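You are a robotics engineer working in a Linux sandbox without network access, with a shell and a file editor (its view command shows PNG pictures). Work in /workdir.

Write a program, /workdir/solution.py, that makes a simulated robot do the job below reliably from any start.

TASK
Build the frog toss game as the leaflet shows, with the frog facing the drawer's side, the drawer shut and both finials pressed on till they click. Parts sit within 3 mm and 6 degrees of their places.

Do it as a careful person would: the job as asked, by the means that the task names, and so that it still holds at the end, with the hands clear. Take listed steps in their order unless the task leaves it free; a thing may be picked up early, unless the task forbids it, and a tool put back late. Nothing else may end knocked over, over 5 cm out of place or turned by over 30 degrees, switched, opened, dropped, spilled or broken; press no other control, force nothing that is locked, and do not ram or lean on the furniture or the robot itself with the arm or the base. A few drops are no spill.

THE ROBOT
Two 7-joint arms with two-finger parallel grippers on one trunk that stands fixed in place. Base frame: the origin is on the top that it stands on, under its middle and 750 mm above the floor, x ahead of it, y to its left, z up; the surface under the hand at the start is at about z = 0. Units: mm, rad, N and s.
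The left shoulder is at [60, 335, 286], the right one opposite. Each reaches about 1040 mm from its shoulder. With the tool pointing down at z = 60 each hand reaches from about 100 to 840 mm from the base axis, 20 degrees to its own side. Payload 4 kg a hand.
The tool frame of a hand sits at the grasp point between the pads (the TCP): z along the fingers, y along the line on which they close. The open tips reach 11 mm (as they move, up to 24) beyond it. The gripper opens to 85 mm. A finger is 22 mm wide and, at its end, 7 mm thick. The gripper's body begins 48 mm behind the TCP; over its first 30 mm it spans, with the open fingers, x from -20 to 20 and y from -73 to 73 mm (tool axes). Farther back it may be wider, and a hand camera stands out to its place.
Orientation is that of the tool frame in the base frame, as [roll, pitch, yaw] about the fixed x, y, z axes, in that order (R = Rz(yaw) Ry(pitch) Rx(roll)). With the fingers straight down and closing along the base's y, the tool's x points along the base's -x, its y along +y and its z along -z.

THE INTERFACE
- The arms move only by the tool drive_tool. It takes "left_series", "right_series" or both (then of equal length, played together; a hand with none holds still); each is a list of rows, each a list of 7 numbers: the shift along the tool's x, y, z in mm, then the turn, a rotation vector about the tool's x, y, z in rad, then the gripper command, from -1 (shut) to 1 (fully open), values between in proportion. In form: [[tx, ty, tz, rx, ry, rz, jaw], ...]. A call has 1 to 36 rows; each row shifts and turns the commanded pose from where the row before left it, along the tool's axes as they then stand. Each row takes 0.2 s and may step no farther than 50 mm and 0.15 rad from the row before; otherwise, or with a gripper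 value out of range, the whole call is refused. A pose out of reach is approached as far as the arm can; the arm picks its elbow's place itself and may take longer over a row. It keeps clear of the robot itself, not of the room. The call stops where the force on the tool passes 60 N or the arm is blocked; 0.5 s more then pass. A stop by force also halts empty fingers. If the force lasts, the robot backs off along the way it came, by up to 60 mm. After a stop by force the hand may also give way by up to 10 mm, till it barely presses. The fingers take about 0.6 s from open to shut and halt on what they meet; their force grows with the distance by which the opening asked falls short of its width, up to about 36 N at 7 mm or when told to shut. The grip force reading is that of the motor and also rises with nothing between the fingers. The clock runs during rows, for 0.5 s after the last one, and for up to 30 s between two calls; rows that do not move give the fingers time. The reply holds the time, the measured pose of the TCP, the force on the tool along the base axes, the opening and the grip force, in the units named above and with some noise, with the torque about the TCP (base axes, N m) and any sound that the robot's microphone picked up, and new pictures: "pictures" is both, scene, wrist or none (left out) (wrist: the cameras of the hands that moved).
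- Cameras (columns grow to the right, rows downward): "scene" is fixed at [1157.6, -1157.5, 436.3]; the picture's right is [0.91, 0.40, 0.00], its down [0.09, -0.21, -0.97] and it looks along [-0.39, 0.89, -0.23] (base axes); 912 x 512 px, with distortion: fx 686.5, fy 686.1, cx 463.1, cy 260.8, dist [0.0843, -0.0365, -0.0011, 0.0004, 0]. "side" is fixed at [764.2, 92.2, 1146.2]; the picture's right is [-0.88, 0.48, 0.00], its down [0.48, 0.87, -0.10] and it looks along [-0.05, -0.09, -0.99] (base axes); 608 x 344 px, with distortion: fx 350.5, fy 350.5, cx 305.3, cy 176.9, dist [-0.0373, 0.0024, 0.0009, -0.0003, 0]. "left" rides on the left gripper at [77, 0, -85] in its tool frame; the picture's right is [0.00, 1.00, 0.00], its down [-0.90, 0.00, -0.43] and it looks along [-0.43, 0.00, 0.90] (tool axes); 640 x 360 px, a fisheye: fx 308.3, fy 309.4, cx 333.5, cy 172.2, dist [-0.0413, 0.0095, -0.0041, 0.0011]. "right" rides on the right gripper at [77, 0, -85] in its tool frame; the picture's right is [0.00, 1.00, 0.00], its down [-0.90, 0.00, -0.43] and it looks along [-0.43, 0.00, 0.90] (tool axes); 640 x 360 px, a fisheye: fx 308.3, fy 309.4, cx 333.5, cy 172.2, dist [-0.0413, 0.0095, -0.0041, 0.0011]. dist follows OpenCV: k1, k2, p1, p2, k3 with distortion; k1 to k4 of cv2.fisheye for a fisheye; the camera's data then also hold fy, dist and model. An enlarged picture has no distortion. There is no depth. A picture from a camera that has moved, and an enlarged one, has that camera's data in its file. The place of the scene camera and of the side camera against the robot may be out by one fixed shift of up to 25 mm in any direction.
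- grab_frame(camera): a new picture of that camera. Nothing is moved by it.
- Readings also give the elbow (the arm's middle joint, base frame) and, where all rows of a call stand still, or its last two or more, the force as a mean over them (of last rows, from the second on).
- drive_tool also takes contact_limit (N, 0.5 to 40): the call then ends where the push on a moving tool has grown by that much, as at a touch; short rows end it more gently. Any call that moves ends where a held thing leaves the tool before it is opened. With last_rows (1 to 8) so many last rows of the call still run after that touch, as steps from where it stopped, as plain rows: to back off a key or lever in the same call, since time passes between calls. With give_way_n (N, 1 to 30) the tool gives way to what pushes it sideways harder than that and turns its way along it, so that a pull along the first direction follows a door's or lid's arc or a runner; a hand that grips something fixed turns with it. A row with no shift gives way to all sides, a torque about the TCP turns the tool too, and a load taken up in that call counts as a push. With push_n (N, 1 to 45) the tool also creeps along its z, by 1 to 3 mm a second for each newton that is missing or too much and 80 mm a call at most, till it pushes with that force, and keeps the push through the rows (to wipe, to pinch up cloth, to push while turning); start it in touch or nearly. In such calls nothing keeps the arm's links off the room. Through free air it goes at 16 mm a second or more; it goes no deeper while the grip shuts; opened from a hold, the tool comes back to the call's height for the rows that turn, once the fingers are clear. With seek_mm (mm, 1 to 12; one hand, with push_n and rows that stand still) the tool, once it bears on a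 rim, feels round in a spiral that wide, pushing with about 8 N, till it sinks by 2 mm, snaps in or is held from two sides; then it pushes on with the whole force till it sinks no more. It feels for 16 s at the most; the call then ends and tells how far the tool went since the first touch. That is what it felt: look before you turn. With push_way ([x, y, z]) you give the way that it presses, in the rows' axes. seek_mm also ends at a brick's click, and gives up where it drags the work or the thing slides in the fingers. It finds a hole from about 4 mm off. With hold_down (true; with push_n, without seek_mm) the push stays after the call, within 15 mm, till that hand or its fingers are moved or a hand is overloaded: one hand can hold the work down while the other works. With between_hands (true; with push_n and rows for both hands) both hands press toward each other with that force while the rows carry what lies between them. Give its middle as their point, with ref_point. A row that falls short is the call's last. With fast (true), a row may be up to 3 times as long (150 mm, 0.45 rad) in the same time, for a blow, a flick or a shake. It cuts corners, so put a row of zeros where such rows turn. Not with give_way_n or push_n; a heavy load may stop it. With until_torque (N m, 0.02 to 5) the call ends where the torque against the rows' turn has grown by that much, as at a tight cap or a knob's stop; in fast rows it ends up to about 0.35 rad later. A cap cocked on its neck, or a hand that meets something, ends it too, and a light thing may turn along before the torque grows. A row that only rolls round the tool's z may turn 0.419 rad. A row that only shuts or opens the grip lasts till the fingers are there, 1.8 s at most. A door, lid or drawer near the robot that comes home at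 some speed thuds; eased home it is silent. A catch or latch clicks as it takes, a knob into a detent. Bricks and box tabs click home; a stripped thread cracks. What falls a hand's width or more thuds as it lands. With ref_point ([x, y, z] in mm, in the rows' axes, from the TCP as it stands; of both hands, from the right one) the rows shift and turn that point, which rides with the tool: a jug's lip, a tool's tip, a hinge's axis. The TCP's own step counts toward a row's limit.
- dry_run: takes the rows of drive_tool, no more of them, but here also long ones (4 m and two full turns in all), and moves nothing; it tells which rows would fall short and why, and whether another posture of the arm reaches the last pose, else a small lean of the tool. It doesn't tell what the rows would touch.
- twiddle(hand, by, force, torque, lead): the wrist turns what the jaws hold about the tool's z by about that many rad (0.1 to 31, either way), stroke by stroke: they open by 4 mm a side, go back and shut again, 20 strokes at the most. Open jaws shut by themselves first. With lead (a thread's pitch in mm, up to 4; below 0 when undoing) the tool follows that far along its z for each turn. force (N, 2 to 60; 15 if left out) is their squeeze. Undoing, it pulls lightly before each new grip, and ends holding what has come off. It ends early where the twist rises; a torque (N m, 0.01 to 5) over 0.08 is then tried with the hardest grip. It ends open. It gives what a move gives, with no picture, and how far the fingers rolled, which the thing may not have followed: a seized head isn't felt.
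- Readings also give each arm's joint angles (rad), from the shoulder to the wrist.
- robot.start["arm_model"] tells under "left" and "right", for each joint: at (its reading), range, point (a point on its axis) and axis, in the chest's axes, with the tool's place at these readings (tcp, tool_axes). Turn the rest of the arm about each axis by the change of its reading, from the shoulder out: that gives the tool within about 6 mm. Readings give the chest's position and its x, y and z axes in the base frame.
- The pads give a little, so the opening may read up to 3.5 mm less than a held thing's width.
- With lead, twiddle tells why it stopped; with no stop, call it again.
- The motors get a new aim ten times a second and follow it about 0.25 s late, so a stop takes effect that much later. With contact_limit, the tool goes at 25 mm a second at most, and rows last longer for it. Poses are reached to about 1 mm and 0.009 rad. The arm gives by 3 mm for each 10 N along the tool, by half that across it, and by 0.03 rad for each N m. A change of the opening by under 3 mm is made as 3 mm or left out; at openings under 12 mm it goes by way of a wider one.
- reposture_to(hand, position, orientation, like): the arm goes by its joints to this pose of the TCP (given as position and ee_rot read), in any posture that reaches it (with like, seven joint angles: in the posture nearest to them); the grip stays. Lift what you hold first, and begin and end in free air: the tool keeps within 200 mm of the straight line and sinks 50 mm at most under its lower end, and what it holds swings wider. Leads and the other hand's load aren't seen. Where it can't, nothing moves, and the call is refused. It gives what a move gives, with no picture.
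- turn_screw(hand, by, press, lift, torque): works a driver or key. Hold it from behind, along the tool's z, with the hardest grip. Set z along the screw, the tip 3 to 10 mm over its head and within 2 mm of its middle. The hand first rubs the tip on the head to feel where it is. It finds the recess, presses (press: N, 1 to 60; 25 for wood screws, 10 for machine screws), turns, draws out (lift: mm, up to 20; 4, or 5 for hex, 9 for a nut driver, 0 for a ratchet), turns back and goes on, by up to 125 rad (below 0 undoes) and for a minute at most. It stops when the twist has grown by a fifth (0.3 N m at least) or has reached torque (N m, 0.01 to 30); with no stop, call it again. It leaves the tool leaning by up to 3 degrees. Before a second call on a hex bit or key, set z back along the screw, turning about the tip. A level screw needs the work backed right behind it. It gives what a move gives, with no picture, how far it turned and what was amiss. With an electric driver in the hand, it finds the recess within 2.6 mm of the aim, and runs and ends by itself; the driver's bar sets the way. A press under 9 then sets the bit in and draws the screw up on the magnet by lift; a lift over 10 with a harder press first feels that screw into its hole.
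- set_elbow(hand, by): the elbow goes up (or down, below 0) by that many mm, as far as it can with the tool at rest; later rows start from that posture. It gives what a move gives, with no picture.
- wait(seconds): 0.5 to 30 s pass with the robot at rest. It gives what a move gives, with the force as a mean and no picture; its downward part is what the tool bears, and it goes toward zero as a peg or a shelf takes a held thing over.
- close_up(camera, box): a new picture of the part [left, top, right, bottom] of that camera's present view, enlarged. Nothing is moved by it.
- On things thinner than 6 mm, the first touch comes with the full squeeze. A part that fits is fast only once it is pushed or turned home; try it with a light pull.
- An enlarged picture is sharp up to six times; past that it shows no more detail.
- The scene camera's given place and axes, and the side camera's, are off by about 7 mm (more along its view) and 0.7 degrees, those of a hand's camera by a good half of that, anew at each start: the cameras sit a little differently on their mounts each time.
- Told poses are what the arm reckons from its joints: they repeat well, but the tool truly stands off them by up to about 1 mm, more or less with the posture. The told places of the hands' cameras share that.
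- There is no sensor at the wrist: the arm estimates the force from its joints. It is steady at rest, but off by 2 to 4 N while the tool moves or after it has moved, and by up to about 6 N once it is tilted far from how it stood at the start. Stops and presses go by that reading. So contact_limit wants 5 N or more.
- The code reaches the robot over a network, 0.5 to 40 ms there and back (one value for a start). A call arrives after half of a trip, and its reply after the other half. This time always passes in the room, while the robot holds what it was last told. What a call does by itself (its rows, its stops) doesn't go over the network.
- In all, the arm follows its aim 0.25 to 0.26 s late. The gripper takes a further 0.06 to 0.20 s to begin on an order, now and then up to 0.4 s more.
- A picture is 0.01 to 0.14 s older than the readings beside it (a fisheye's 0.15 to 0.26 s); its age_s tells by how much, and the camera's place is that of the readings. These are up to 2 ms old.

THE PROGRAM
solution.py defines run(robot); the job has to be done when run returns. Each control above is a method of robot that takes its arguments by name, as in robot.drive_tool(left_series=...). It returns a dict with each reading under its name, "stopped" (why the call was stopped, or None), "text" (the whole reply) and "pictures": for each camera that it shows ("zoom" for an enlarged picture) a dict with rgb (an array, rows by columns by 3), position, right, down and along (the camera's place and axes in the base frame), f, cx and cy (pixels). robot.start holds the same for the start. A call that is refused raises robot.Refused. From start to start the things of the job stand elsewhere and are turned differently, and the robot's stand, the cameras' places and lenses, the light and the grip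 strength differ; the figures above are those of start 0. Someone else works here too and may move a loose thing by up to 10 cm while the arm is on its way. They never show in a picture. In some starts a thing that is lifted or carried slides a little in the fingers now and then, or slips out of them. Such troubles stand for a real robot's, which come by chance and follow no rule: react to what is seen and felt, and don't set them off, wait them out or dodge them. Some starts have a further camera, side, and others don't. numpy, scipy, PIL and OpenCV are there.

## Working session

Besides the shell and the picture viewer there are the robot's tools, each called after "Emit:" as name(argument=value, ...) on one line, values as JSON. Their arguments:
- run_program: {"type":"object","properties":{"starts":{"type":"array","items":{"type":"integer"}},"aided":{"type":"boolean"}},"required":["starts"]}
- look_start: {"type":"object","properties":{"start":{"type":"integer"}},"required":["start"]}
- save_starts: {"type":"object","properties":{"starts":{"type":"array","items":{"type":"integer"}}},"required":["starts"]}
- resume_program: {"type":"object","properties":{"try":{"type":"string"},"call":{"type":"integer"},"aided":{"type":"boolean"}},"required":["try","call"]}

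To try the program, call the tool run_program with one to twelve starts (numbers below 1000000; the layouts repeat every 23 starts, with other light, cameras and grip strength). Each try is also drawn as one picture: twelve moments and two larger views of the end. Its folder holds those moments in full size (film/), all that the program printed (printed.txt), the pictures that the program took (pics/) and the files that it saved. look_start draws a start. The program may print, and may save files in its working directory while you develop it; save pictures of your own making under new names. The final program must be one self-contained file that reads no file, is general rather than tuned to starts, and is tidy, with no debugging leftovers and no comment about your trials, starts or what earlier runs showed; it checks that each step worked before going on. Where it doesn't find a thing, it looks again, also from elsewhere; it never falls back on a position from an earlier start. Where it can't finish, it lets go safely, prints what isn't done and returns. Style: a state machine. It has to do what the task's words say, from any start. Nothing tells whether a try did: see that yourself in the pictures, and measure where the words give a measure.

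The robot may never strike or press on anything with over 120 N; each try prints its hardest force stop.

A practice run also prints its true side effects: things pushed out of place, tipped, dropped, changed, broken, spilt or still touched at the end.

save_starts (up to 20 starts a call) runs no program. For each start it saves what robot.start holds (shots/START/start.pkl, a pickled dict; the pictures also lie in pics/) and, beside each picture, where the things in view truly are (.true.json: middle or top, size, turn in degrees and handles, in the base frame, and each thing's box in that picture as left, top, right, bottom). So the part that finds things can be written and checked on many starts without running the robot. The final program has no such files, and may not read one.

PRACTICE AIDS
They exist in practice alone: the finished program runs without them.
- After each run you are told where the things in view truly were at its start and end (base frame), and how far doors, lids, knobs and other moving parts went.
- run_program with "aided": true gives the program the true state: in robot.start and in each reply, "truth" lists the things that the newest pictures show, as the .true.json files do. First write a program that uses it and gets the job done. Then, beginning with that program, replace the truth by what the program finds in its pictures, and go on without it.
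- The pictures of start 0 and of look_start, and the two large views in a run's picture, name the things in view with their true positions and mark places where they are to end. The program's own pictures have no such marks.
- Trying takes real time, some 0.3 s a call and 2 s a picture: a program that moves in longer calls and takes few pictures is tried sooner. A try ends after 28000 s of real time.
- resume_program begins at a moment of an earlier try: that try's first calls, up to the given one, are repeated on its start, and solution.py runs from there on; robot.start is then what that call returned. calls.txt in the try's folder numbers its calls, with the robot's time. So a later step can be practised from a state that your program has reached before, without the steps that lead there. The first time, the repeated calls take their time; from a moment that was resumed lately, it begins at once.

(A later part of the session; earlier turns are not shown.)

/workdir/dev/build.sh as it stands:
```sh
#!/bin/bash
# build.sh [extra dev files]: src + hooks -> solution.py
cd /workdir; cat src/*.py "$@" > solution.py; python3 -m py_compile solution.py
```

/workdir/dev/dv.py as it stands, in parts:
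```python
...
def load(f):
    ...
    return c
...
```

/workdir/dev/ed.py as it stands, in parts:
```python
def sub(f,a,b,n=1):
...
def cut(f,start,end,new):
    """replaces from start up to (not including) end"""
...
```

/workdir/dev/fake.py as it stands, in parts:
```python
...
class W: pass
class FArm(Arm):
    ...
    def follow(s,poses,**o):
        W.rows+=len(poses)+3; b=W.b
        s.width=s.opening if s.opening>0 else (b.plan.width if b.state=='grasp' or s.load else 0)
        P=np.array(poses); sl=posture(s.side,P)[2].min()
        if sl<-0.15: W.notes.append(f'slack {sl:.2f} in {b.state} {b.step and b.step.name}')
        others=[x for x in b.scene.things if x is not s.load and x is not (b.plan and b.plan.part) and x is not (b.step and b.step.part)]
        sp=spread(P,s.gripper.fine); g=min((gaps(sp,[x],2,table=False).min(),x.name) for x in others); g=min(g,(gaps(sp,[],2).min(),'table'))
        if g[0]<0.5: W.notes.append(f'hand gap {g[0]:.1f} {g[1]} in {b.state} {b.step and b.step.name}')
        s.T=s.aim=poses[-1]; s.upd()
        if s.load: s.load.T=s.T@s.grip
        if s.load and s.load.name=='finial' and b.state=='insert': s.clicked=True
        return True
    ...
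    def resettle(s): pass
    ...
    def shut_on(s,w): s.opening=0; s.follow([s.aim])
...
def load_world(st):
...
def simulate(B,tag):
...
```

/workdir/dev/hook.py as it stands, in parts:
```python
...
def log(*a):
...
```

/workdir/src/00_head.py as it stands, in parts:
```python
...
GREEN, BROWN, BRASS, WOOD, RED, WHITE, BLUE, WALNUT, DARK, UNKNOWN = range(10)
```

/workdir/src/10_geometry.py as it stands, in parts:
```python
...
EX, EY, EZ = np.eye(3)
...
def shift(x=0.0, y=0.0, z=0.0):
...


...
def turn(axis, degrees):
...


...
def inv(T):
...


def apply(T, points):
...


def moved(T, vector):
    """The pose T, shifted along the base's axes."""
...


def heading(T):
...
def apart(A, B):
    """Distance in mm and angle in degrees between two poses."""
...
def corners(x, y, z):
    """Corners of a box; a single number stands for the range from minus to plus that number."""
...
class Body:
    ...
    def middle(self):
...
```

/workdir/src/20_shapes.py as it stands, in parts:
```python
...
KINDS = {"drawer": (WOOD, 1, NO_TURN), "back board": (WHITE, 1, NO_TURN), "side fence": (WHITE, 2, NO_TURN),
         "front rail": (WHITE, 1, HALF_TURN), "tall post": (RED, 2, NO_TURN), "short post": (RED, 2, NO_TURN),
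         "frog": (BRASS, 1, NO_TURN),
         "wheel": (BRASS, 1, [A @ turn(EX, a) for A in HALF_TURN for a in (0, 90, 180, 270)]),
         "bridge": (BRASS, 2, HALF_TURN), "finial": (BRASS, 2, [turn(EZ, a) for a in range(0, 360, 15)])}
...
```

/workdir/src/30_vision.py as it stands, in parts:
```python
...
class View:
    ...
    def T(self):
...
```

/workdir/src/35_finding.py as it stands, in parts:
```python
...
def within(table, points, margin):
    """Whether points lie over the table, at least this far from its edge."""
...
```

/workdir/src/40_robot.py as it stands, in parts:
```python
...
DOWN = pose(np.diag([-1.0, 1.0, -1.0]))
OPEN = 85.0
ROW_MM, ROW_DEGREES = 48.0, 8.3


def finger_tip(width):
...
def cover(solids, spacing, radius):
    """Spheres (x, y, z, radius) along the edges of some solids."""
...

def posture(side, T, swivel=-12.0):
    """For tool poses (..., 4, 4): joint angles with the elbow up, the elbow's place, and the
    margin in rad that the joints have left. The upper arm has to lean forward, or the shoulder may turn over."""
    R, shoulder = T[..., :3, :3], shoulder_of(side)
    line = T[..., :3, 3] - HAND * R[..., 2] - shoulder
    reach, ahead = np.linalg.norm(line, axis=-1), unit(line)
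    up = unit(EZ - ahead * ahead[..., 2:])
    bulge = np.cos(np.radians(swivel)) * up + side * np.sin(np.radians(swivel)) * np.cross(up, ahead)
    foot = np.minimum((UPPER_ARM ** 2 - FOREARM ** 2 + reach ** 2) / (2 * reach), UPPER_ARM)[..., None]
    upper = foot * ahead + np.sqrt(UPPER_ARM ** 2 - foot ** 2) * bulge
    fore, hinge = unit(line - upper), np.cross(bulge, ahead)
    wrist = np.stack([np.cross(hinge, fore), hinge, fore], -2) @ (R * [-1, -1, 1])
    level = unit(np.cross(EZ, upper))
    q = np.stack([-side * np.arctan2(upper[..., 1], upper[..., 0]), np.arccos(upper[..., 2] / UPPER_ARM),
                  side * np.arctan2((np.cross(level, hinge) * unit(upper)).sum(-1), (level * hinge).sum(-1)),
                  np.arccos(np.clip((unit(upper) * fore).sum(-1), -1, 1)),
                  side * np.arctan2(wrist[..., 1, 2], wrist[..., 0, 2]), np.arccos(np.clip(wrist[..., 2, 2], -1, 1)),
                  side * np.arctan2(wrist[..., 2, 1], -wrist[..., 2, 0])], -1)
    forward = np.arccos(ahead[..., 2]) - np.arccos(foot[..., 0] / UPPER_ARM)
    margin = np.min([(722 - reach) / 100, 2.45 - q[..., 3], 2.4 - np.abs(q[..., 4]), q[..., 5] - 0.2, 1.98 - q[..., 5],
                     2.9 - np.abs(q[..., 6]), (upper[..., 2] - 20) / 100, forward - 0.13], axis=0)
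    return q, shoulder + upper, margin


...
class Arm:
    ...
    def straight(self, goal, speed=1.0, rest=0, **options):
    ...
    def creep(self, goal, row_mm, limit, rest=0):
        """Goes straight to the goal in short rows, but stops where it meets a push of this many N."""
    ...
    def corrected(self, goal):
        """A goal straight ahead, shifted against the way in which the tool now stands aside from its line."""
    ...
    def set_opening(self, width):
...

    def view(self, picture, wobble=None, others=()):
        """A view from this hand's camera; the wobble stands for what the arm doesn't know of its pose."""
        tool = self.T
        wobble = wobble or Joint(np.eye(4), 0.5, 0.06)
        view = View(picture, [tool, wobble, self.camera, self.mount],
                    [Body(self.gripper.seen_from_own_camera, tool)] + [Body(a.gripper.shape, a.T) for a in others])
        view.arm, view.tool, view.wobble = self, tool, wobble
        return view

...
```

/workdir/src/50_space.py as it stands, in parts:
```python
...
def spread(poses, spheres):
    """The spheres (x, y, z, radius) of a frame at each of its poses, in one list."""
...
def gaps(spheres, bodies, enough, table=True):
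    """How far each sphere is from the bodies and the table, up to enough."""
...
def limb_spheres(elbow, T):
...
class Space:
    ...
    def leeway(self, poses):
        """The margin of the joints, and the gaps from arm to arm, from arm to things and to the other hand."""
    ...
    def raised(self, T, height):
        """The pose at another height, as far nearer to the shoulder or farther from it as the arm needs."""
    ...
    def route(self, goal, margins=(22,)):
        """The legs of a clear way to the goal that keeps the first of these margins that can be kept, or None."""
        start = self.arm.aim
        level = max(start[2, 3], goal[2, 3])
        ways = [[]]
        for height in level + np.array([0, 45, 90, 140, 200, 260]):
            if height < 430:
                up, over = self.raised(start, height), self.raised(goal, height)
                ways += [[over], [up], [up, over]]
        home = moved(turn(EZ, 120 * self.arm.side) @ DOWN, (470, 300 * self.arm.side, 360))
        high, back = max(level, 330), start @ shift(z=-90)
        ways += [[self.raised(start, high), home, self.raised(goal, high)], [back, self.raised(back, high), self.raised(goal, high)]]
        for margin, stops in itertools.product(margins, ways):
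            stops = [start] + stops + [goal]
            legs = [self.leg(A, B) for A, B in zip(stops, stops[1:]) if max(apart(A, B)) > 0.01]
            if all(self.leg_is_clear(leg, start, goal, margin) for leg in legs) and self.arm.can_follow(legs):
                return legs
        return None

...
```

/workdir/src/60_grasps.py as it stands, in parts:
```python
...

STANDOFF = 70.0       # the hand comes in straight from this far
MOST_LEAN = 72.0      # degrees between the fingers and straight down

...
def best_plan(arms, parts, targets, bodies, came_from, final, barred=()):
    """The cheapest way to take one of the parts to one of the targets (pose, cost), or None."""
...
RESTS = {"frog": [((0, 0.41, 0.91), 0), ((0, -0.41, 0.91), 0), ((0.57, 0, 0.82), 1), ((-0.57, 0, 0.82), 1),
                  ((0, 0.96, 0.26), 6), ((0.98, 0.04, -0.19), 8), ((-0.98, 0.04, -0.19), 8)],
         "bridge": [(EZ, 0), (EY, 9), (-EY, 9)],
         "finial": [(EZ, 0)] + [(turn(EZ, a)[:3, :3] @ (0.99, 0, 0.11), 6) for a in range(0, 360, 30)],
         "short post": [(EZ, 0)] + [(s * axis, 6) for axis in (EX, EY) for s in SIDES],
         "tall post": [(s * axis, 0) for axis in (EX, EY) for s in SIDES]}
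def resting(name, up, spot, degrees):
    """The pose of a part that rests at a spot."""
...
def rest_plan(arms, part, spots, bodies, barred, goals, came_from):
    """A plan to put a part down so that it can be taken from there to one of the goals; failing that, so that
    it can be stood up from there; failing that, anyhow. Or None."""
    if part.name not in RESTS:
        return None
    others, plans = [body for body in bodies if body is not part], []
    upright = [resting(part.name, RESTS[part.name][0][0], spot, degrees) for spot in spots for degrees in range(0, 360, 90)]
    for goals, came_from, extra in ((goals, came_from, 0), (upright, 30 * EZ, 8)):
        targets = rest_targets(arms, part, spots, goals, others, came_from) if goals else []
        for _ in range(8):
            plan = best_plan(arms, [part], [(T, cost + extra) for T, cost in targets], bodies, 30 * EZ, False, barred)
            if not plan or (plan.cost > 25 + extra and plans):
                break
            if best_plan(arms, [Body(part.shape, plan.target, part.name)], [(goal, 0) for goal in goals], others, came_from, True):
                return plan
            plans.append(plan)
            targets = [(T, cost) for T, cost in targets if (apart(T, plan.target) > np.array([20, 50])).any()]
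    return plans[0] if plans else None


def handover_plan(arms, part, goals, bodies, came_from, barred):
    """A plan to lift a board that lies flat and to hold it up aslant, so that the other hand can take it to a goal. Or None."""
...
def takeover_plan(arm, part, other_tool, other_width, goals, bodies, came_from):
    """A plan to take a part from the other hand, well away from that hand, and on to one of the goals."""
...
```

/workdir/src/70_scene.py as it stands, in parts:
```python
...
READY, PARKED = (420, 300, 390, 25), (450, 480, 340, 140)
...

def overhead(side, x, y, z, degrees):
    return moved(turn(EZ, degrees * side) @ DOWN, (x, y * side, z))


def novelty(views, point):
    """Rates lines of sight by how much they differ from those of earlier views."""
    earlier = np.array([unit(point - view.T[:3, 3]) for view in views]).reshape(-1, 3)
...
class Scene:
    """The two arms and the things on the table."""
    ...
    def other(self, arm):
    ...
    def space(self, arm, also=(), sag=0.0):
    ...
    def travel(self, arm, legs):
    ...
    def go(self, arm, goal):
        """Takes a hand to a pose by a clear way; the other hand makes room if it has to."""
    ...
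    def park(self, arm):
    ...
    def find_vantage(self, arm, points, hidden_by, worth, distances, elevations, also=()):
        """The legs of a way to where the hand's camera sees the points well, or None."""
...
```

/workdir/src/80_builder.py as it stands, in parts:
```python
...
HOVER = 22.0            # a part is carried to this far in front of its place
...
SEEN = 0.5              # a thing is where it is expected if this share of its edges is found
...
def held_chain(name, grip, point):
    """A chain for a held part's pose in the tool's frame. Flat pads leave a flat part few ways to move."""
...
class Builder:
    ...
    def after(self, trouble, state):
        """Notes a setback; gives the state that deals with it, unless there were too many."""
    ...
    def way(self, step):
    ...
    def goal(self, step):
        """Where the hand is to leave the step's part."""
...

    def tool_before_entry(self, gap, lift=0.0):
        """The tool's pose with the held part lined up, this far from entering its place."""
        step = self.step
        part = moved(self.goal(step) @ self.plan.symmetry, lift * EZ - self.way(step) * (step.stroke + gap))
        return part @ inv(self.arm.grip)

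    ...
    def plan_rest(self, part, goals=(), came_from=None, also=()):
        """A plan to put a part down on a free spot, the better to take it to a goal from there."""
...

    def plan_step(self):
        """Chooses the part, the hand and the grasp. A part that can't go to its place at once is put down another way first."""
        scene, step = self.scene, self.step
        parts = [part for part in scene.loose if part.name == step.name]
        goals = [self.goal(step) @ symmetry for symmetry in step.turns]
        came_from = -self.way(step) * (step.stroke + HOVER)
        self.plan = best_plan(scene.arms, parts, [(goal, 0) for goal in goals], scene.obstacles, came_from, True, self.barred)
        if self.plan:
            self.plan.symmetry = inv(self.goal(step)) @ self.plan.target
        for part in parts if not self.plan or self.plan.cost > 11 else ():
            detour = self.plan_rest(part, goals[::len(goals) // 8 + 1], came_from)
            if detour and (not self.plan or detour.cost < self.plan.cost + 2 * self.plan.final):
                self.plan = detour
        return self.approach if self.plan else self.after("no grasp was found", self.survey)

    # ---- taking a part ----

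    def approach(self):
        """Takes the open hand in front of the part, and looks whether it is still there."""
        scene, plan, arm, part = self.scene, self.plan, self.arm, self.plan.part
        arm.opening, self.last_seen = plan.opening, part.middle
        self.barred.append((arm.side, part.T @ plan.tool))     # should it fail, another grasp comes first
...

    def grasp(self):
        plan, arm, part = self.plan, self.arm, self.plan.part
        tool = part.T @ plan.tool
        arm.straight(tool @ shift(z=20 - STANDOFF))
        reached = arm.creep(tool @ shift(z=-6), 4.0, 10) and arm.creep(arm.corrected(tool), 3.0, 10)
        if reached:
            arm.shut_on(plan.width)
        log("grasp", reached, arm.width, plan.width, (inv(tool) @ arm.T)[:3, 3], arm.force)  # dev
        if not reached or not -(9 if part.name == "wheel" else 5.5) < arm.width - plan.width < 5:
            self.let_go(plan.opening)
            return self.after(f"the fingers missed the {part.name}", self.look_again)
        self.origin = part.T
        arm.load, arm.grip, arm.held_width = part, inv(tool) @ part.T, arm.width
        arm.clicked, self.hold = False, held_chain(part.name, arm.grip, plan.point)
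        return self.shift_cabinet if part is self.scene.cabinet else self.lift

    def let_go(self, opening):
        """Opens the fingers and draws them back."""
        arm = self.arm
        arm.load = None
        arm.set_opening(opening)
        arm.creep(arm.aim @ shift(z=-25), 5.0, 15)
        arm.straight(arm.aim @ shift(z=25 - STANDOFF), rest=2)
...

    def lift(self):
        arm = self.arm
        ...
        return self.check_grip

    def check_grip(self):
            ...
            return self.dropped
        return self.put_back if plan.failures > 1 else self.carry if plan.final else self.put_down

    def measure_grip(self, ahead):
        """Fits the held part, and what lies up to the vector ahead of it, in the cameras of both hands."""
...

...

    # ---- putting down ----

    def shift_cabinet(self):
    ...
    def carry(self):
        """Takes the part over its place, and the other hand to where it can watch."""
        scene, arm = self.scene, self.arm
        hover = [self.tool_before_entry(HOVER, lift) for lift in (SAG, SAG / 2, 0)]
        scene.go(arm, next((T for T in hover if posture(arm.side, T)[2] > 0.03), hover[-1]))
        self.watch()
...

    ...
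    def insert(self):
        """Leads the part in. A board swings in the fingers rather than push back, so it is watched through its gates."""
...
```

```bash
cd /workdir/dev; cat ed.py; cat t14.py; cat why.py; grep -n "let_go" ../src/*.py
```

```text
def sub(f,a,b,n=1):
    f=f if '/' in f else __import__('glob').glob(f'/workdir/src/{f}*')[0]
    s=open(f).read(); assert s.count(a)>=1,(f,a[:80]); assert n==0 or s.count(a)==1,('many',f,a[:80]); open(f,'w').write(s.replace(a,b))
def cut(f,start,end,new):
    """replaces from start up to (not including) end"""
    f=f if '/' in f else __import__('glob').glob(f'/workdir/src/{f}*')[0]
    s=open(f).read(); i=s.index(start); j=s.index(end,i+1) if end else len(s); open(f,'w').write(s[:i]+new+s[j:])
import sys; sys.path.insert(0,'/workdir/dev')
from fake import *
for L in (1,10):
  B=load_world(L); c=B[1]; c.T=shift(440,-10)@turn(EZ,-10 if L==1 else 80)
  arms=[FArm(None,'left',1),FArm(None,'right',-1)]
  steps=leaflet_steps()
  things=[b for b in B[1:] if b.name not in KINDS]+[Body(SHAPES[s.name],c.T@s.place,s.name) for s in steps[:10]]
  for name,k in (('front rail',10),('side fence',11),('side fence',12)):
    for face,deg in ((1,0),(-1,70),(1,200)):
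        T=shift(*((690,-60) if deg==200 else (560,540)),3)@turn(EZ,deg)@turn(EX,90*face)@shift(z=-SHAPES[name].middle[2]); p=Body(SHAPES[name],T,name); LOG.clear(); t=time.time()
        st=steps[k]; goals=[c.T@st.place@S for S in st.turns]
        pl=handover_plan(arms,p,goals,things+[p],EZ*(st.stroke+22),[])
        print(L,name,face,deg,pl and (pl.arm.name,pl.target[:3,3].round()),round(time.time()-t,1),len(LOG),[re.sub(r'array|np.int64| ','',l)[-62:] for l in LOG[-2:]])
import fake; from fake import *
def why(space,goal):
    arm=space.arm; print('  WHY',arm.name,'from',arm.aim[:3,3],'z',arm.aim[:3,2],'to',goal[:3,3],'z',goal[:3,2],'q',posture(arm.side,goal)[0],round(float(posture(arm.side,goal)[2]),2))
    def rep(poses,margins):
        poses=np.asarray(poses).reshape(-1,4,4); joints,elbows,slack=posture(arm.side,poses); o=[]
        if slack.min()<-.12: o.append(f'slack {slack.min():.2f} @{slack.argmin()}/{len(poses)} q{joints[slack.argmin()]}')
        if len(poses)>1 and np.abs(np.diff(joints[:,4:],axis=0)).max()>1: o.append('jump')
        sp,limb=spread(poses,space.spheres),limb_spheres(elbows,poses); w=np.repeat(np.broadcast_to(margins,len(poses)),len(space.spheres))
        for b in space.bodies+[None]:
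            g=gaps(sp,[b] if b else [],30,table=not b)-w
            if g.min()<0: o.append(f'{b and b.name} {g.min():.0f} @{g.argmin()//len(space.spheres)}/{len(poses)}')
        large=np.vstack([sp[sp[:,3]>30],limb]); d=np.linalg.norm(large[:,None,:3]-space.other_limb[None,:,:3],axis=-1).min()
        if d<=150: o.append(f'limbs {d:.0f}')
        if gaps(limb,space.bodies,21).min()<=20: o.append('limb-body')
        if gaps(np.vstack([sp,limb]),space.other_hand,31,table=False).min()<=30: o.append('other hand')
        if o: out.append(', '.join(o))
        return not o
    out=[]; space.clear=rep; space.route(goal); print("      least",space.least)
    for l in out[:1]+out[-7::3]+out[-1:]: print('      ',l[:170])
_go=Scene.go; seen=set()
def go(s,arm,goal):
    try: _go(s,arm,goal)
    except Setback:
        k=(id(s),W.b.step.name)
        if k not in seen: seen.add(k); print('  other',s.other(arm).T[:3,3],W.b.state,W.b.step.name); why(s.space(arm),goal)
        raise
Scene.go=go
if __name__=='__main__':
    for st in sys.argv[1:]: simulate(load_world(st),st)
../src/80_builder.py:203:            self.let_go(plan.opening)
../src/80_builder.py:210:    def let_go(self, opening):
../src/80_builder.py:294:            self.let_go(self.plan.release)
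../src/80_builder.py:305:        self.let_go(self.plan.release)
../src/80_builder.py:327:        self.let_go(self.plan.release)
../src/80_builder.py:427:        self.let_go(self.plan.release)
```

```bash
cd /workdir/dev; cat > /tmp/e1.py <<'E'
import sys; sys.path.insert(0,'/workdir/dev')
from ed import *
# let_go belongs to the arm
cut('80','    def let_go(self, opening):','    def lift(self):','')
sub('40','''    def view(self, picture, wobble=None, others=()):''','''    def let_go(self, opening):
        """Opens the fingers and draws them back."""
        self.load = None
        self.set_opening(opening)
        self.creep(self.aim @ shift(z=-25), 5.0, 15)
        self.straight(self.aim @ shift(z=25 - STANDOFF), rest=2)
        self.resettle()

    def view(self, picture, wobble=None, others=()):''')
sub('60','STANDOFF = 70.0       # the hand comes in straight from this far\n','')
sub('40','ROW_MM, ROW_DEGREES = 48.0, 8.3\n','ROW_MM, ROW_DEGREES = 48.0, 8.3\nSTANDOFF = 70.0     # the hand comes in straight from this far\n')
sub('80','self.let_go(self.plan.release)','self.arm.let_go(self.plan.release)',0)
cut('80','    def grasp(self):','    def lift(self):','''    def grasp(self):
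        if not self.take(self.plan):
            return self.after(f"the fingers missed the {self.plan.part.name}", self.look_again)
        self.origin = self.plan.part.T
        return self.shift_cabinet if self.plan.part is self.scene.cabinet else self.lift

    def take(self, plan):
        """Brings the open fingers round the part and shuts them. If they hold it, this is the plan from now on."""
        arm, part, tool = plan.arm, plan.part, plan.part.T @ plan.tool
        arm.straight(tool @ shift(z=20 - STANDOFF))
        reached = arm.creep(tool @ shift(z=-6), 4.0, 10) and arm.creep(arm.corrected(tool), 3.0, 10)
        if reached:
            arm.shut_on(plan.width)
        log("grasp", reached, arm.width, plan.width, (inv(tool) @ arm.T)[:3, 3], arm.force)  # dev
        if not reached or not -(9 if part.name == "wheel" else 5.5) < arm.width - plan.width < 5:
            arm.let_go(plan.opening)
            return False
        arm.load, arm.grip, arm.held_width, arm.clicked = part, inv(tool) @ part.T, arm.width, False
        self.plan, self.hold = plan, held_chain(part.name, arm.grip, plan.point)
        return True

''')
sub('80','''        return self.put_back if plan.failures > 1 else self.carry if plan.final else self.put_down
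''','''        if plan.failures > 1:
            return self.put_back
        return self.carry if plan.final else self.hand_over if plan.handover else self.put_down
''')
sub('80','''    def tool_before_entry(self, gap, lift=0.0):''','''    def goals(self):
        """All the poses in which the part fits the step's place, and the vector to where it comes from."""
        step = self.step
        return [self.goal(step) @ symmetry for symmetry in step.turns], -self.way(step) * (step.stroke + HOVER)

    def tool_before_entry(self, gap, lift=0.0):''')
cut('80','    def plan_step(self):','    # ---- taking a part ----','''    def plan_step(self):
        """Chooses the part, the hand and the grasp. A part that can't go to its place at once is put down
        another way first, or handed over."""
        scene, (goals, came_from) = self.scene, self.goals()
        parts = [part for part in scene.loose if part.name == self.step.name]
        self.plan = best_plan(scene.arms, parts, [(goal, 0) for goal in goals], scene.obstacles, came_from, True, self.barred)
        for part in parts if not self.plan or self.plan.cost > 11 else ():
            if part.name in RESTS:
                detour = self.plan_rest(part, goals[::len(goals) // 8 + 1], came_from)
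                if detour and (not self.plan or detour.cost < self.plan.cost + 2 * self.plan.final):
                    self.plan = detour
            elif KINDS[part.name][0] == WHITE:
                self.plan = self.plan or handover_plan(scene.arms, part, goals, scene.obstacles, came_from, self.barred)
        return self.approach if self.plan else self.after("no grasp was found", self.survey)

''')
sub('80','''    # ---- putting down ----
''','''    def hand_over(self):
        """Holds a board up for the other hand, which looks at it and takes it by its faces."""
        scene, giver, part, release = self.scene, self.arm, self.plan.part, self.plan.release
        taker, (goals, came_from) = scene.other(giver), self.goals()
        scene.go(giver, self.plan.target @ inv(giver.grip))
        scene.travel(taker, scene.find_vantage(taker, part.middle + corners(9, 9, 9), [], lambda sights: 6 * np.abs(sights @ part.T[:3, 1]),
                                               (330, 400), (25, 40, 55)))
        self.measure_grip(np.zeros(3))
        plan = takeover_plan(taker, part, giver.T, giver.width, goals, [b for b in scene.obstacles if b is not part], came_from)
        taker.opening = plan.opening if plan else OPEN
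        legs = plan and scene.way(taker, part.T @ plan.tool @ shift(z=-STANDOFF))
        scene.travel(taker, legs)
        if not legs or self.measure_grip(np.zeros(3))[part] < SEEN or not self.take(plan):
            self.plan.failures += 1
            return self.after(f"the other hand can't take the {part.name}", self.check_grip)
        giver.let_go(release)
        scene.park(giver)
        self.origin = resting(part.name, EZ, apply(self.origin, part.shape.middle) - 3 * EZ, heading(part.T))
        return self.check_grip

    # ---- putting down ----
''')
sub('80','''        scene, arm = self.scene, self.arm
        hover =''','''        scene, arm = self.scene, self.arm
        self.plan.symmetry = inv(self.goal(self.step)) @ self.plan.target
        hover =''')
E
python3 /tmp/e1.py; grep -n "symmetry" ../src/80_builder.py; cat /tmp/all1.txt
```

```text
78:        return min((self.seat(self.step) @ symmetry for symmetry in KINDS[part.name][2]), key=lambda T: apart(T, part.T)[1])
83:        return [self.goal(step) @ symmetry for symmetry in step.turns], -self.way(step) * (step.stroke + HOVER)
88:        part = moved(self.goal(step) @ self.plan.symmetry, lift * EZ - self.way(step) * (step.stroke + gap))
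193:        seat = self.goal(self.step) @ self.plan.symmetry
357:        self.plan.symmetry = inv(self.goal(self.step)) @ self.plan.target
392:            plan.symmetry = min(step.turns, key=lambda S: apart(self.goal(step) @ S @ inv(arm.grip), plan.target @ plan.tool)[1])
430:        log("short", round(short, 2), (inv(self.goal(step) @ self.plan.symmetry) @ part.T)[:3, 3], round(misfit(part.name, part.T, self.goal(step))[1], 2))  # dev
```

```bash
cd /workdir/dev; cat > /tmp/e1.py <<'E'
import sys; sys.path.insert(0,'/workdir/dev')
from ed import *
sub('80','''        self.plan.symmetry = inv(self.goal(self.step)) @ self.plan.target
''','''        self.choose_symmetry()
''')
sub('80','''            plan.symmetry = min(step.turns, key=lambda S: apart(self.goal(step) @ S @ inv(arm.grip), plan.target @ plan.tool)[1])
''','''            self.choose_symmetry()
''')
sub('80','''    def tool_before_entry(self, gap, lift=0.0):''','''    def choose_symmetry(self):
        """Of the turns in which the held part fits its place, takes the one that keeps the hand as it was planned."""
        step, plan = self.step, self.plan
        plan.symmetry = min(step.turns, key=lambda S: apart(self.goal(step) @ S @ inv(self.arm.grip), plan.target @ plan.tool)[1])

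    def tool_before_entry(self, gap, lift=0.0):''')
E
python3 /tmp/e1.py; sleep 200; cat /tmp/all1.txt; ps aux | grep why.py | head
```

```text
== 0: cab [557.  53.],105 -> [490.  70.],-10 rows 3073 dry 77 cpu 21 rests [] nowatch 0 []
      The game is built. x1 | hand gap -0.2 tall post in insert finial x1
== 2: cab [460.  22.],10 -> [450.  10.],-20 rows 3073 dry 74 cpu 28 rests [] nowatch 0 []
      The game is built. x1
== 3: cab [597.  56.],-14 -> [490.  70.],-10 rows 3253 dry 78 cpu 39 rests ['short post'] nowatch 0 ['plan_step/finial 13s']
      The game is built. x1
== 6: cab [553.  12.],16 -> [470.  20.],0 rows 3451 dry 89 cpu 48 rests ['frog', 'bridge', 'finial'] nowatch 0 ['plan_step/finial 14s']
      The game is built. x1
== 8: cab [606.  -8.],-26 -> [470.  40.],10 rows 3348 dry 82 cpu 48 rests ['finial', 'finial'] nowatch 0 ['plan_step/finial 23s']
      The game is built. x1 | hand gap -0.2 tall post in insert finial x1
== 14: cab [597.  -8.],79 -> [470.  30.],-10 rows 2980 dry 69 cpu 26 rests [] nowatch 2 []
      The game is built. x1
== 15: cab [431. -54.],15 -> [410. -90.],140 rows 1502 dry 42 cpu 6 rests [] nowatch 0 []
      short post: it wasn't found x3 | Not done: short post, short post, back board, front rail, side fence, side fence, finial, finial x1
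== 9: cab [599.  52.],-13 -> [500.  80.],10 rows 3726 dry 97 cpu 67 rests ['drawer', 'frog', 'bridge', 'bridge', 'bridge'] nowatch 0 ['plan_step/bridge 13s', 'plan_step/finial 12s']
      The game is built. x1
== 17: cab [496.  55.],-163 -> [450.  20.],-10 rows 3240 dry 76 cpu 29 rests ['short post'] nowatch 0 []
      The game is built. x1
== 19: cab [578.  12.],-96 -> [470.  30.],-10 rows 3232 dry 84 cpu 30 rests ['frog'] nowatch 0 ['plan_step/finial 13s']
      The game is built. x1 | hand gap -0.2 tall post in insert finial x1
== 18: cab [565.  11.],8 -> [450.  30.],0 rows 1261 dry 49 cpu 56 rests ['bridge'] nowatch 2 ['plan_step/bridge 22s', 'plan_step/bridge 17s']
      other [200.41 -27.49 300.1 ] approach bridge x1 |   WHY right from [ 450. -480.  340.] z [ 0.  0. -1.] to [ 440.   -234.13   86.03] z [ 0.   -0.64 -0.77] q [0.84 0.81 0.29 1.73 0.4  1.07 0.69] 0.67 x1 |       least [ -0.12 150.    20.    30.  ] x1 |        other hand x5 | bridge: the right han
== 20: cab [485.  51.],167 -> [470.  20.],-0 rows 3683 dry 90 cpu 60 rests ['drawer', 'short post', 'short post'] nowatch 0 ['plan_step/short post 20s', 'plan_step/finial 13s']
      The game is built. x1
agent     8130  0.0  0.0   4320  2692 ?        S    17:44   0:00 grep why.py
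```

```bash
cd /workdir/dev; python3 - <<'E'
import pickle,numpy as np
for L in (15,18):
    print(L,[(n,T[:3,3].round().tolist()) for n,T,h in pickle.load(open(f'/workdir/view/L{L}.pkl','rb'))])
E
grep -A22 "start 15\b" ../alltruth.txt | cut -c1-160 | head -30; V=1 timeout 250 python3 why.py 18 2>&1 | grep -v "STATE choose" | cut -c1-230 | sed -n 18,75p
```

```text
15 [('table', [324.0, -174.0, 0.0]), ('cabinet', [431.0, -54.0, -0.0]), ('drawer', [678.0, -281.0, 8.0]), ('leaflet', [252.0, -132.0, 0.0]), ('brass tray', [708.0, -175.0, 0.0]), ('wood tray', [373.0, 192.0, 0.0]), ('wheel', [707.0, -176.0, 30.0]), ('tall post', [373.0, 192.0, 26.0]), ('tall post', [421.0, 236.0, 26.0]), ('side fence', [333.0, 249.0, 9.0]), ('side fence', [304.0, 280.0, 8.0]), ('front rail', [252.0, 286.0, 8.0]), ('back board', [223.0, 318.0, 9.0]), ('frog', [716.0, -94.0, 22.0]), ('bridge', [605.0, -135.0, 14.0]), ('bridge', [794.0, -99.0, 14.0]), ('finial', [763.0, -216.0, 10.0]), ('finial', [847.0, -160.0, 9.0])]
18 [('table', [360.0, -3.0, 0.0]), ('cabinet', [565.0, 11.0, -0.0]), ('drawer', [532.0, -347.0, 8.0]), ('leaflet', [309.0, -38.0, 0.0]), ('brass tray', [579.0, -313.0, 0.0]), ('wood tray', [630.0, 206.0, 0.0]), ('wheel', [578.0, -312.0, 29.0]), ('tall post', [630.0, 206.0, 25.0]), ('tall post', [695.0, 210.0, 25.0]), ('side fence', [635.0, 276.0, 9.0]), ('side fence', [632.0, 318.0, 8.0]), ('front rail', [594.0, 356.0, 9.0]), ('back board', [592.0, 399.0, 8.0]), ('frog', [604.0, -219.0, 19.0]), ('bridge', [667.0, -396.0, 14.0]), ('finial', [638.0, -447.0, 9.0]), ('bridge', [705.0, -271.0, 12.0]), ('finial', [689.0, -319.0, 9.0]), ('short post', [671.0, 164.0, 15.0]), ('short post', [464.0, 296.0, 22.0])]
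    STATE carry drawer
    watch [ 0.74 -0.   -0.67] [-1. -0. -0.]
    STATE line_up drawer
    STATE insert drawer
    STATE release drawer
    STATE shut_drawer drawer
    shut [0.  2.5 0. ] [0. 0. 0.]
    STATE plan_step frog
    plan ('right', 'frog', array([  0., -12.,  30.]), np.int64(34), 50, 50, 'lean', 4, 10) 0.48 608 1
    STATE approach frog
    STATE grasp frog
    STATE lift frog
    STATE check_grip frog
    STATE carry frog
    watch None [-1. -0.  0.]
    STATE line_up frog
    STATE insert frog
    STATE release frog
    STATE plan_step wheel
    plan ('right', 'wheel', array([0., 0., 0.]), np.int64(32), 48, 48, 'lean', 3, 0) 0.51 17735 28
    STATE approach wheel
    STATE grasp wheel
    STATE lift wheel
    STATE check_grip wheel
    STATE carry wheel
    watch None [-0. -1. -0.]
    STATE line_up wheel
    STATE insert wheel
    STATE release wheel
    STATE plan_step bridge
    plan None inf 0 0
    plan ('right', 'bridge', array([14.14,  0.  , 26.14]), np.int64(11), 27, 27, 'lean', 0, 0) 39.5 5809 32
    plan None inf 29 6
    plan ('right', 'bridge', array([14.14,  0.  , 26.14]), np.int64(11), 27, 27, 'lean', 0, 0) 39.5 4882 24
    plan ('right', 'bridge', array([ 0.,  0., 32.]), np.int64(11), 27, 27, 'lean', 0, 0) 30.72 5809 10
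    plan ('right', 'bridge', array([ 0., -3.,  7.]), np.int64(51), 59, 67, 'lean', 50, 40) 12.49 1236 1
    plan ('right', 'bridge', array([0., 3., 7.]), np.int64(51), 67, 67, 'lean', 8, 10) 37.49 2633 10
    plan None inf 109 9
    plan ('right', 'bridge', array([0., 3., 7.]), np.int64(51), 67, 67, 'lean', 8, 10) 38.11 2164 25
    plan ('right', 'bridge', array([0., 3., 7.]), np.int64(51), 67, 67, 'lean', 8, 10) 29.66 2633 9
    plan ('right', 'bridge', array([0., 3., 7.]), np.int64(51), 59, 67, 'lean', 50, 40) 12.65 2159 5
    STATE approach bridge
    STATE grasp bridge
    STATE lift bridge
    STATE check_grip bridge
    STATE put_down bridge
    STATE look_again bridge
    STATE plan_step bridge
    plan None inf 480 12
    plan ('right', 'bridge', array([14.14,  0.  , 26.14]), np.int64(11), 27, 27, 'lean', 0, 0) 39.5 4522 32
    plan None inf 29 6
    plan ('right', 'bridge', array([14.14,  0.  , 26.14]), np.int64(11), 27, 27, 'lean', 0, 0) 39.5 3595 24
    plan ('right', 'bridge', array([-14.14,   0.  ,  26.14]), np.int64(11), 27, 27, 'lean', 0, 0) 30.72 4522 8
    plan ('right', 'bridge', array([ 0., -3.,  7.]), np.int64(51), 59, 67, 'lean', 50, 40) 12.49 1131 1
    plan ('right', 'bridge', array([0., 3., 7.]), np.int64(51), 59, 59, 'lean', 40, 50) 15.26 14751 16
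    plan ('right', 'bridge', array([ 0.,  0., 34.]), np.int64(12), 28, 28, 'lean', 0, 0) 0.1 2789 1
    STATE approach bridge
  other [200.41 -27.49 300.1 ] approach bridge
```

```bash
cd /workdir/dev; cat > /tmp/w18.py <<'E'
import sys; sys.path.insert(0,'/workdir/dev')
from why import *
_park=Scene.park
def park(s,arm):
    if s.way(arm,overhead(arm.side,*PARKED)) is None:
        print('PARK FAILS',W.b.state,'other',s.other(arm).T[:3,3]); print(repr(arm.T)); print(posture(arm.side,arm.T))
        sp=s.space(arm)
        def rep(poses,margins):
            poses=np.asarray(poses).reshape(-1,4,4); joints,elbows,slack=posture(arm.side,poses); o=[]
            if slack.min()<sp.least[0]: o.append(f'slack {slack.min():.2f} @{slack.argmin()}/{len(poses)} q{joints[slack.argmin()]}')
            if len(poses)>1 and np.abs(np.diff(joints[:,4:],axis=0)).max()>1: o.append('jump')
            s_,limb=spread(poses,sp.spheres),limb_spheres(elbows,poses); w=np.repeat(np.broadcast_to(margins,len(poses)),len(sp.spheres))
            for b in sp.bodies+[None]:
                g=gaps(s_,[b] if b else [],30,table=not b)-w
                if g.min()<0: o.append(f'{b and b.name} {g.min():.0f} @{g.argmin()//len(sp.spheres)}/{len(poses)}')
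            lw=sp.leeway(poses)
            if not (lw>sp.least).all(): o.append(str(lw))
            print('   ',poses[0][:3,3].round(),poses[-1][:3,3].round(),', '.join(o)); return not o
        sp.clear=rep; sp.route(overhead(arm.side,*PARKED),(9,)); print(sp.least); sys.exit()
    _park(s,arm)
Scene.park=park
simulate(load_world(18),18)
E
V=1 python3 /tmp/w18.py 2>&1 | grep -A60 "PARK FAILS" | cut -c1-200
```

```text
PARK FAILS carry other [ 577.5  -312.53   82.78]
array([[ -0.8 ,  -0.46,   0.37, 200.41],
       [ -0.46,   0.88,   0.11, -27.49],
       [ -0.38,  -0.08,  -0.92, 300.1 ],
       [  0.  ,   0.  ,   0.  ,   1.  ]])
(array([2.01, 0.28, 0.65, 1.7 , 0.24, 1.27, 1.19]), array([ 11.1 , 225.95, 690.79]), np.float64(0.10315523010520089))
    [200. -27. 300.] [450. 480. 340.] slack -0.29 @31/64 q[2.9  0.21 2.51 1.98 0.01 1.17 1.29], [ -0.29 319.93  25.    35.  ]
    [200. -27. 300.] [450. 480. 340.] slack -0.29 @31/64 q[2.9  0.21 2.51 1.98 0.01 1.17 1.29], [ -0.29 319.93  25.    35.  ]
    [200. -27. 300.] [200. -27. 340.] 
    [200. -27. 340.] [450. 480. 340.] slack -0.30 @30/64 q[2.99 0.21 2.56 1.93 0.02 1.24 1.28], [ -0.3 311.7  25.   35. ]
    [200. -27. 300.] [200. -27. 340.] 
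    [200. -27. 340.] [450. 480. 340.] slack -0.30 @30/64 q[2.99 0.21 2.56 1.93 0.02 1.24 1.28], [ -0.3 311.7  25.   35. ]
    [200. -27. 300.] [450. 480. 385.] slack -0.30 @31/65 q[2.97 0.21 2.56 1.92 0.02 1.24 1.29], [ -0.3  319.93  25.    35.  ]
    [200. -27. 300.] [200. -27. 385.] 
    [200. -27. 385.] [450. 480. 340.] slack -0.31 @30/65 q[3.05 0.22 2.6  1.86 0.03 1.31 1.28], [ -0.31 303.4   25.    35.  ]
    [200. -27. 300.] [200. -27. 385.] 
    [200. -27. 385.] [450. 480. 385.] slack -0.31 @30/64 q[3.05 0.22 2.63 1.79 0.03 1.38 1.29], [ -0.31 303.4   25.    35.  ]
    [200. -27. 300.] [200. -27. 340.] 
    [200. -27. 340.] [470. 300. 360.] slack -0.15 @23/49 q[2.44 0.14 1.79 1.76 0.04 1.28 1.21], [ -0.15 311.64  25.    35.  ]
    [200. -27. 300.] [167. -37. 383.] 
    [167. -37. 383.] [167. -37. 340.] 
    [167. -37. 340.] [450. 480. 340.] slack -0.33 @32/67 q[3.11 0.23 2.64 1.95 0.03 1.25 1.23], [ -0.33 328.74  25.    35.  ]
[ -0.12 150.    20.    30.  ]
```

```bash
cd /workdir/dev; cat > /tmp/e1.py <<'E'
import sys; sys.path.insert(0,'/workdir/dev')
from ed import *
sub('50','''        home = moved(turn(EZ, 120 * self.arm.side) @ DOWN, (470, 300 * self.arm.side, 360))
        high, back = max(level, 330), start @ shift(z=-90)
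        ways += [[self.raised(start, high), home, self.raised(goal, high)], [back, self.raised(back, high), self.raised(goal, high)]]
''','''        high, back = max(level, 330), start @ shift(z=-90)
        ways += [[self.raised(start, high), overhead(self.arm.side, x, y, 360, 120), self.raised(goal, high)] for x, y in ((470, 300), (480, 60))]
        ways += [[back, self.raised(back, high), self.raised(goal, high)]]
''')
s='''def overhead(side, x, y, z, degrees):
    return moved(turn(EZ, degrees * side) @ DOWN, (x, y * side, z))


'''
sub('70',s,'')
sub('40','def posture(side, T','''def overhead(side, x, y, z, degrees):
    """A pose of the left hand with the fingers straight down, or the right hand's mirror image of it."""
    return moved(turn(EZ, degrees * side) @ DOWN, (x, y * side, z))


def posture(side, T''')
E
python3 /tmp/e1.py; cat > /workdir/dev/t15.py <<'E'
"""offline: boards lie flat -> handover"""
import sys; sys.path.insert(0,'/workdir/dev')
from why import *
L=int(sys.argv[1]); rng=np.random.default_rng(L+100*int(sys.argv[2]))
B=load_world(L)
_acc=Builder.accept
def accept(s,part):
    r=_acc(s,part)
    if s.step and s.step.name in('front rail','side fence'):
        p=[q for q in s.scene.loose if q.name==s.step.name]
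        for q in p[:1] if len(p)==1 else []:
            for _ in range(500):
                spot=(rng.uniform(330,720),rng.uniform(-450,450),3)
                T=shift(*spot)@turn(EZ,rng.uniform(0,360))@turn(EX,90*rng.choice([-1,1]))@shift(z=-q.shape.middle[2])
                if gaps(spread(T,cover(q.shape.solids,8,0)),[b for b in s.scene.things if b is not q],30,table=False).min()>10 and within(s.scene.table,apply(T,q.shape.vertices),5).all(): break
            q.T=T; print('flat',q.name,T[:3,3].round())
    return r
Builder.accept=accept
simulate(B,L)
E
cd /workdir/dev; export OMP_NUM_THREADS=1 OPENBLAS_NUM_THREADS=1; (timeout 280 python3 why.py 18 | tail -3 | cut -c1-400) & timeout 280 python3 t15.py 2 0 | cut -c1-600; wait
```

```text
== 2: cab [460.  22.],10 -> [450.  10.],-20 rows 4418 dry 129 cpu 36 rests [] nowatch 0 []
      flat front rail [667.  -7.   3.] x1 | front rail: the other hand can't take the front rail x10 | front rail: no grasp was found x1 | Not done: front rail, side fence, side fence, finial, finial x1 | hand gap 0.5 table in put_back front rail x1
== 18: cab [565.  11.],8 -> [450.  30.],0 rows 3626 dry 90 cpu 85 rests ['bridge', 'bridge', 'bridge', 'bridge'] nowatch 1 ['plan_step/bridge 22s', 'plan_step/bridge 15s']
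      The game is built. x1
```

```bash
cd /workdir/dev; cat > /tmp/e1.py <<'E'
import sys; sys.path.insert(0,'/workdir/dev')
from ed import *
sub('80','''        scene.travel(taker, legs)
        if not legs or''','''        log("hand over", plan, legs)  # dev
        scene.travel(taker, legs)
        if not legs or''')
E
python3 /tmp/e1.py; V=1 timeout 280 python3 t15.py 2 0 | grep -A22 "^flat front" | cut -c1-250
```

```text
flat front rail [667.  -7.   3.]
    STATE choose front rail
    STATE plan_step front rail
    plan None inf 0 0
    plan ('left', 'front rail', array([60.,  0., 15.]), np.int64(30), 39, 46, 'lean', 0, 45) 25.39 25 2
    plan ('right', 'front rail', array([-30.,   0.,  22.]), np.int64(6), 23, 23, 'lean', 45, 0) 4.3 410 8
    STATE approach front rail
    STATE grasp front rail
    STATE lift front rail
    STATE check_grip front rail
    STATE hand_over front rail
    plan ('right', 'front rail', array([-30.,   0.,  22.]), np.int64(6), 23, 23, 'lean', 45, 0) 4.3 410 8
    hand over <dv.Plan object at 0x7f136991b950> [<dv.Leg object at 0x7f1382ae66d0>]
front rail: the other hand can't take the front rail
    SETBACK the other hand can't take the front rail
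    STATE check_grip front rail
    STATE hand_over front rail
    plan ('right', 'front rail', array([-30.,   0.,  22.]), np.int64(6), 23, 23, 'lean', 45, 0) 4.3 410 8
    hand over <dv.Plan object at 0x7f136991b950> [<dv.Leg object at 0x7f1382ae68d0>]
front rail: the other hand can't take the front rail
    SETBACK the other hand can't take the front rail
    STATE check_grip front rail
    STATE put_back front rail
```

```bash
cd /workdir/dev; python3 - <<'E'
from ed import *
sub('/workdir/dev/fake.py',"s.width=s.opening if s.opening>0 else (b.plan.width if b.state=='grasp' or s.load else 0)","s.width=s.opening if s.opening>0 else (s.held_width if s.load else b.plan.width if b.state=='grasp' else 6 if b.state=='hand_over' else 0)")
E
export OMP_NUM_THREADS=1 OPENBLAS_NUM_THREADS=1; printf '%s\n' "2 0" "0 0" "14 0" "17 0" "19 0" "2 1" "0 1" "14 1" | xargs -P2 -I{} sh -c 'timeout 200 python3 t15.py {} 2>&1 | tail -3 | cut -c1-600'
```

```text
== 2: cab [460.  22.],10 -> [450.  10.],-20 rows 3374 dry 85 cpu 32 rests [] nowatch 0 []
      flat front rail [667.  -7.   3.] x1 | flat side fence [635.  60.   3.] x1 | The game is built. x1
== 0: cab [557.  53.],105 -> [490.  70.],-10 rows 3342 dry 86 cpu 37 rests [] nowatch 0 []
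      flat front rail [ 341. -139.    3.] x1 | flat side fence [ 366. -483.    3.] x1 | The game is built. x1 | hand gap -0.2 tall post in insert finial x1
== 14: cab [597.  -8.],79 -> [470.  30.],-10 rows 3302 dry 82 cpu 30 rests [] nowatch 0 []
      flat front rail [ 323. -301.    3.] x1 | flat side fence [632. -52.   3.] x1 | The game is built. x1
== 17: cab [496.  55.],-163 -> [450.  20.],-10 rows 2835 dry 84 cpu 40 rests ['short post'] nowatch 0 []
      flat front rail [655. -19.   3.] x1 | flat side fence [640. 175.   3.] x1 | side fence: no grasp was found x11 | Not done: side fence, finial, finial x1
== 19: cab [578.  12.],-96 -> [470.  30.],-10 rows 3473 dry 94 cpu 33 rests ['frog'] nowatch 0 ['plan_step/finial 13s']
      flat front rail [700.   6.   3.] x1 | flat side fence [690. -88.   3.] x1 | The game is built. x1 | hand gap -0.2 tall post in insert finial x1
== 2: cab [460.  22.],10 -> [450.  10.],-20 rows 3325 dry 84 cpu 35 rests [] nowatch 0 ['plan_step/finial 12s']
      flat front rail [677. -73.   3.] x1 | flat side fence [717.  23.   3.] x1 | The game is built. x1
== 0: cab [557.  53.],105 -> [490.  70.],-10 rows 3336 dry 87 cpu 32 rests [] nowatch 0 []
      flat front rail [695.  83.   3.] x1 | flat side fence [ 395. -422.    3.] x1 | The game is built. x1 | hand gap -0.2 tall post in insert finial x1
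== 14: cab [597.  -8.],79 -> [470.  30.],-10 rows 2600 dry 78 cpu 53 rests [] nowatch 0 []
      flat front rail [670. -70.   3.] x1 | flat side fence [612. -21.   3.] x1 | side fence: no grasp was found x11 | Not done: side fence, finial, finial x1
```

```bash
cd /workdir/dev; export OMP_NUM_THREADS=1 OPENBLAS_NUM_THREADS=1; (V=1 timeout 280 python3 t15.py 17 0 | grep -A12 "^flat side" | cut -c1-200 > /tmp/o1) & V=1 timeout 280 python3 t15.py 14 1 | grep -A18 "^flat side" | cut -c1-200; wait; cat /tmp/o1
```

```text
flat side fence [612. -21.   3.]
    STATE choose side fence
    STATE plan_step side fence
    plan None inf 0 0
    plan None inf 37 0
    plan None inf 32 0
    plan None inf 52 0
    plan None inf 64 0
    plan None inf 29 0
    plan None inf 38 0
    plan None inf 32 0
    plan None inf 58 0
    plan None inf 58 0
    plan None inf 64 0
    plan None inf 26 0
    plan None inf 58 0
side fence: no grasp was found
    SETBACK no grasp was found
    STATE survey side fence
flat side fence [640. 175.   3.]
    STATE choose side fence
    STATE plan_step side fence
    plan None inf 0 0
    plan None inf 36 0
    plan None inf 26 0
    plan None inf 26 0
    plan None inf 29 0
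    plan None inf 23 0
    plan None inf 14 0
    plan None inf 8 0
    plan None inf 26 0
    plan None inf 8 0
```

```bash
cd /workdir/dev; python3 - <<'E'
from ed import *
sub('60','''    if part.name not in RESTS:
        return None
''','')
E
./build.sh dev/hook.py
```

```text
(no output)
```

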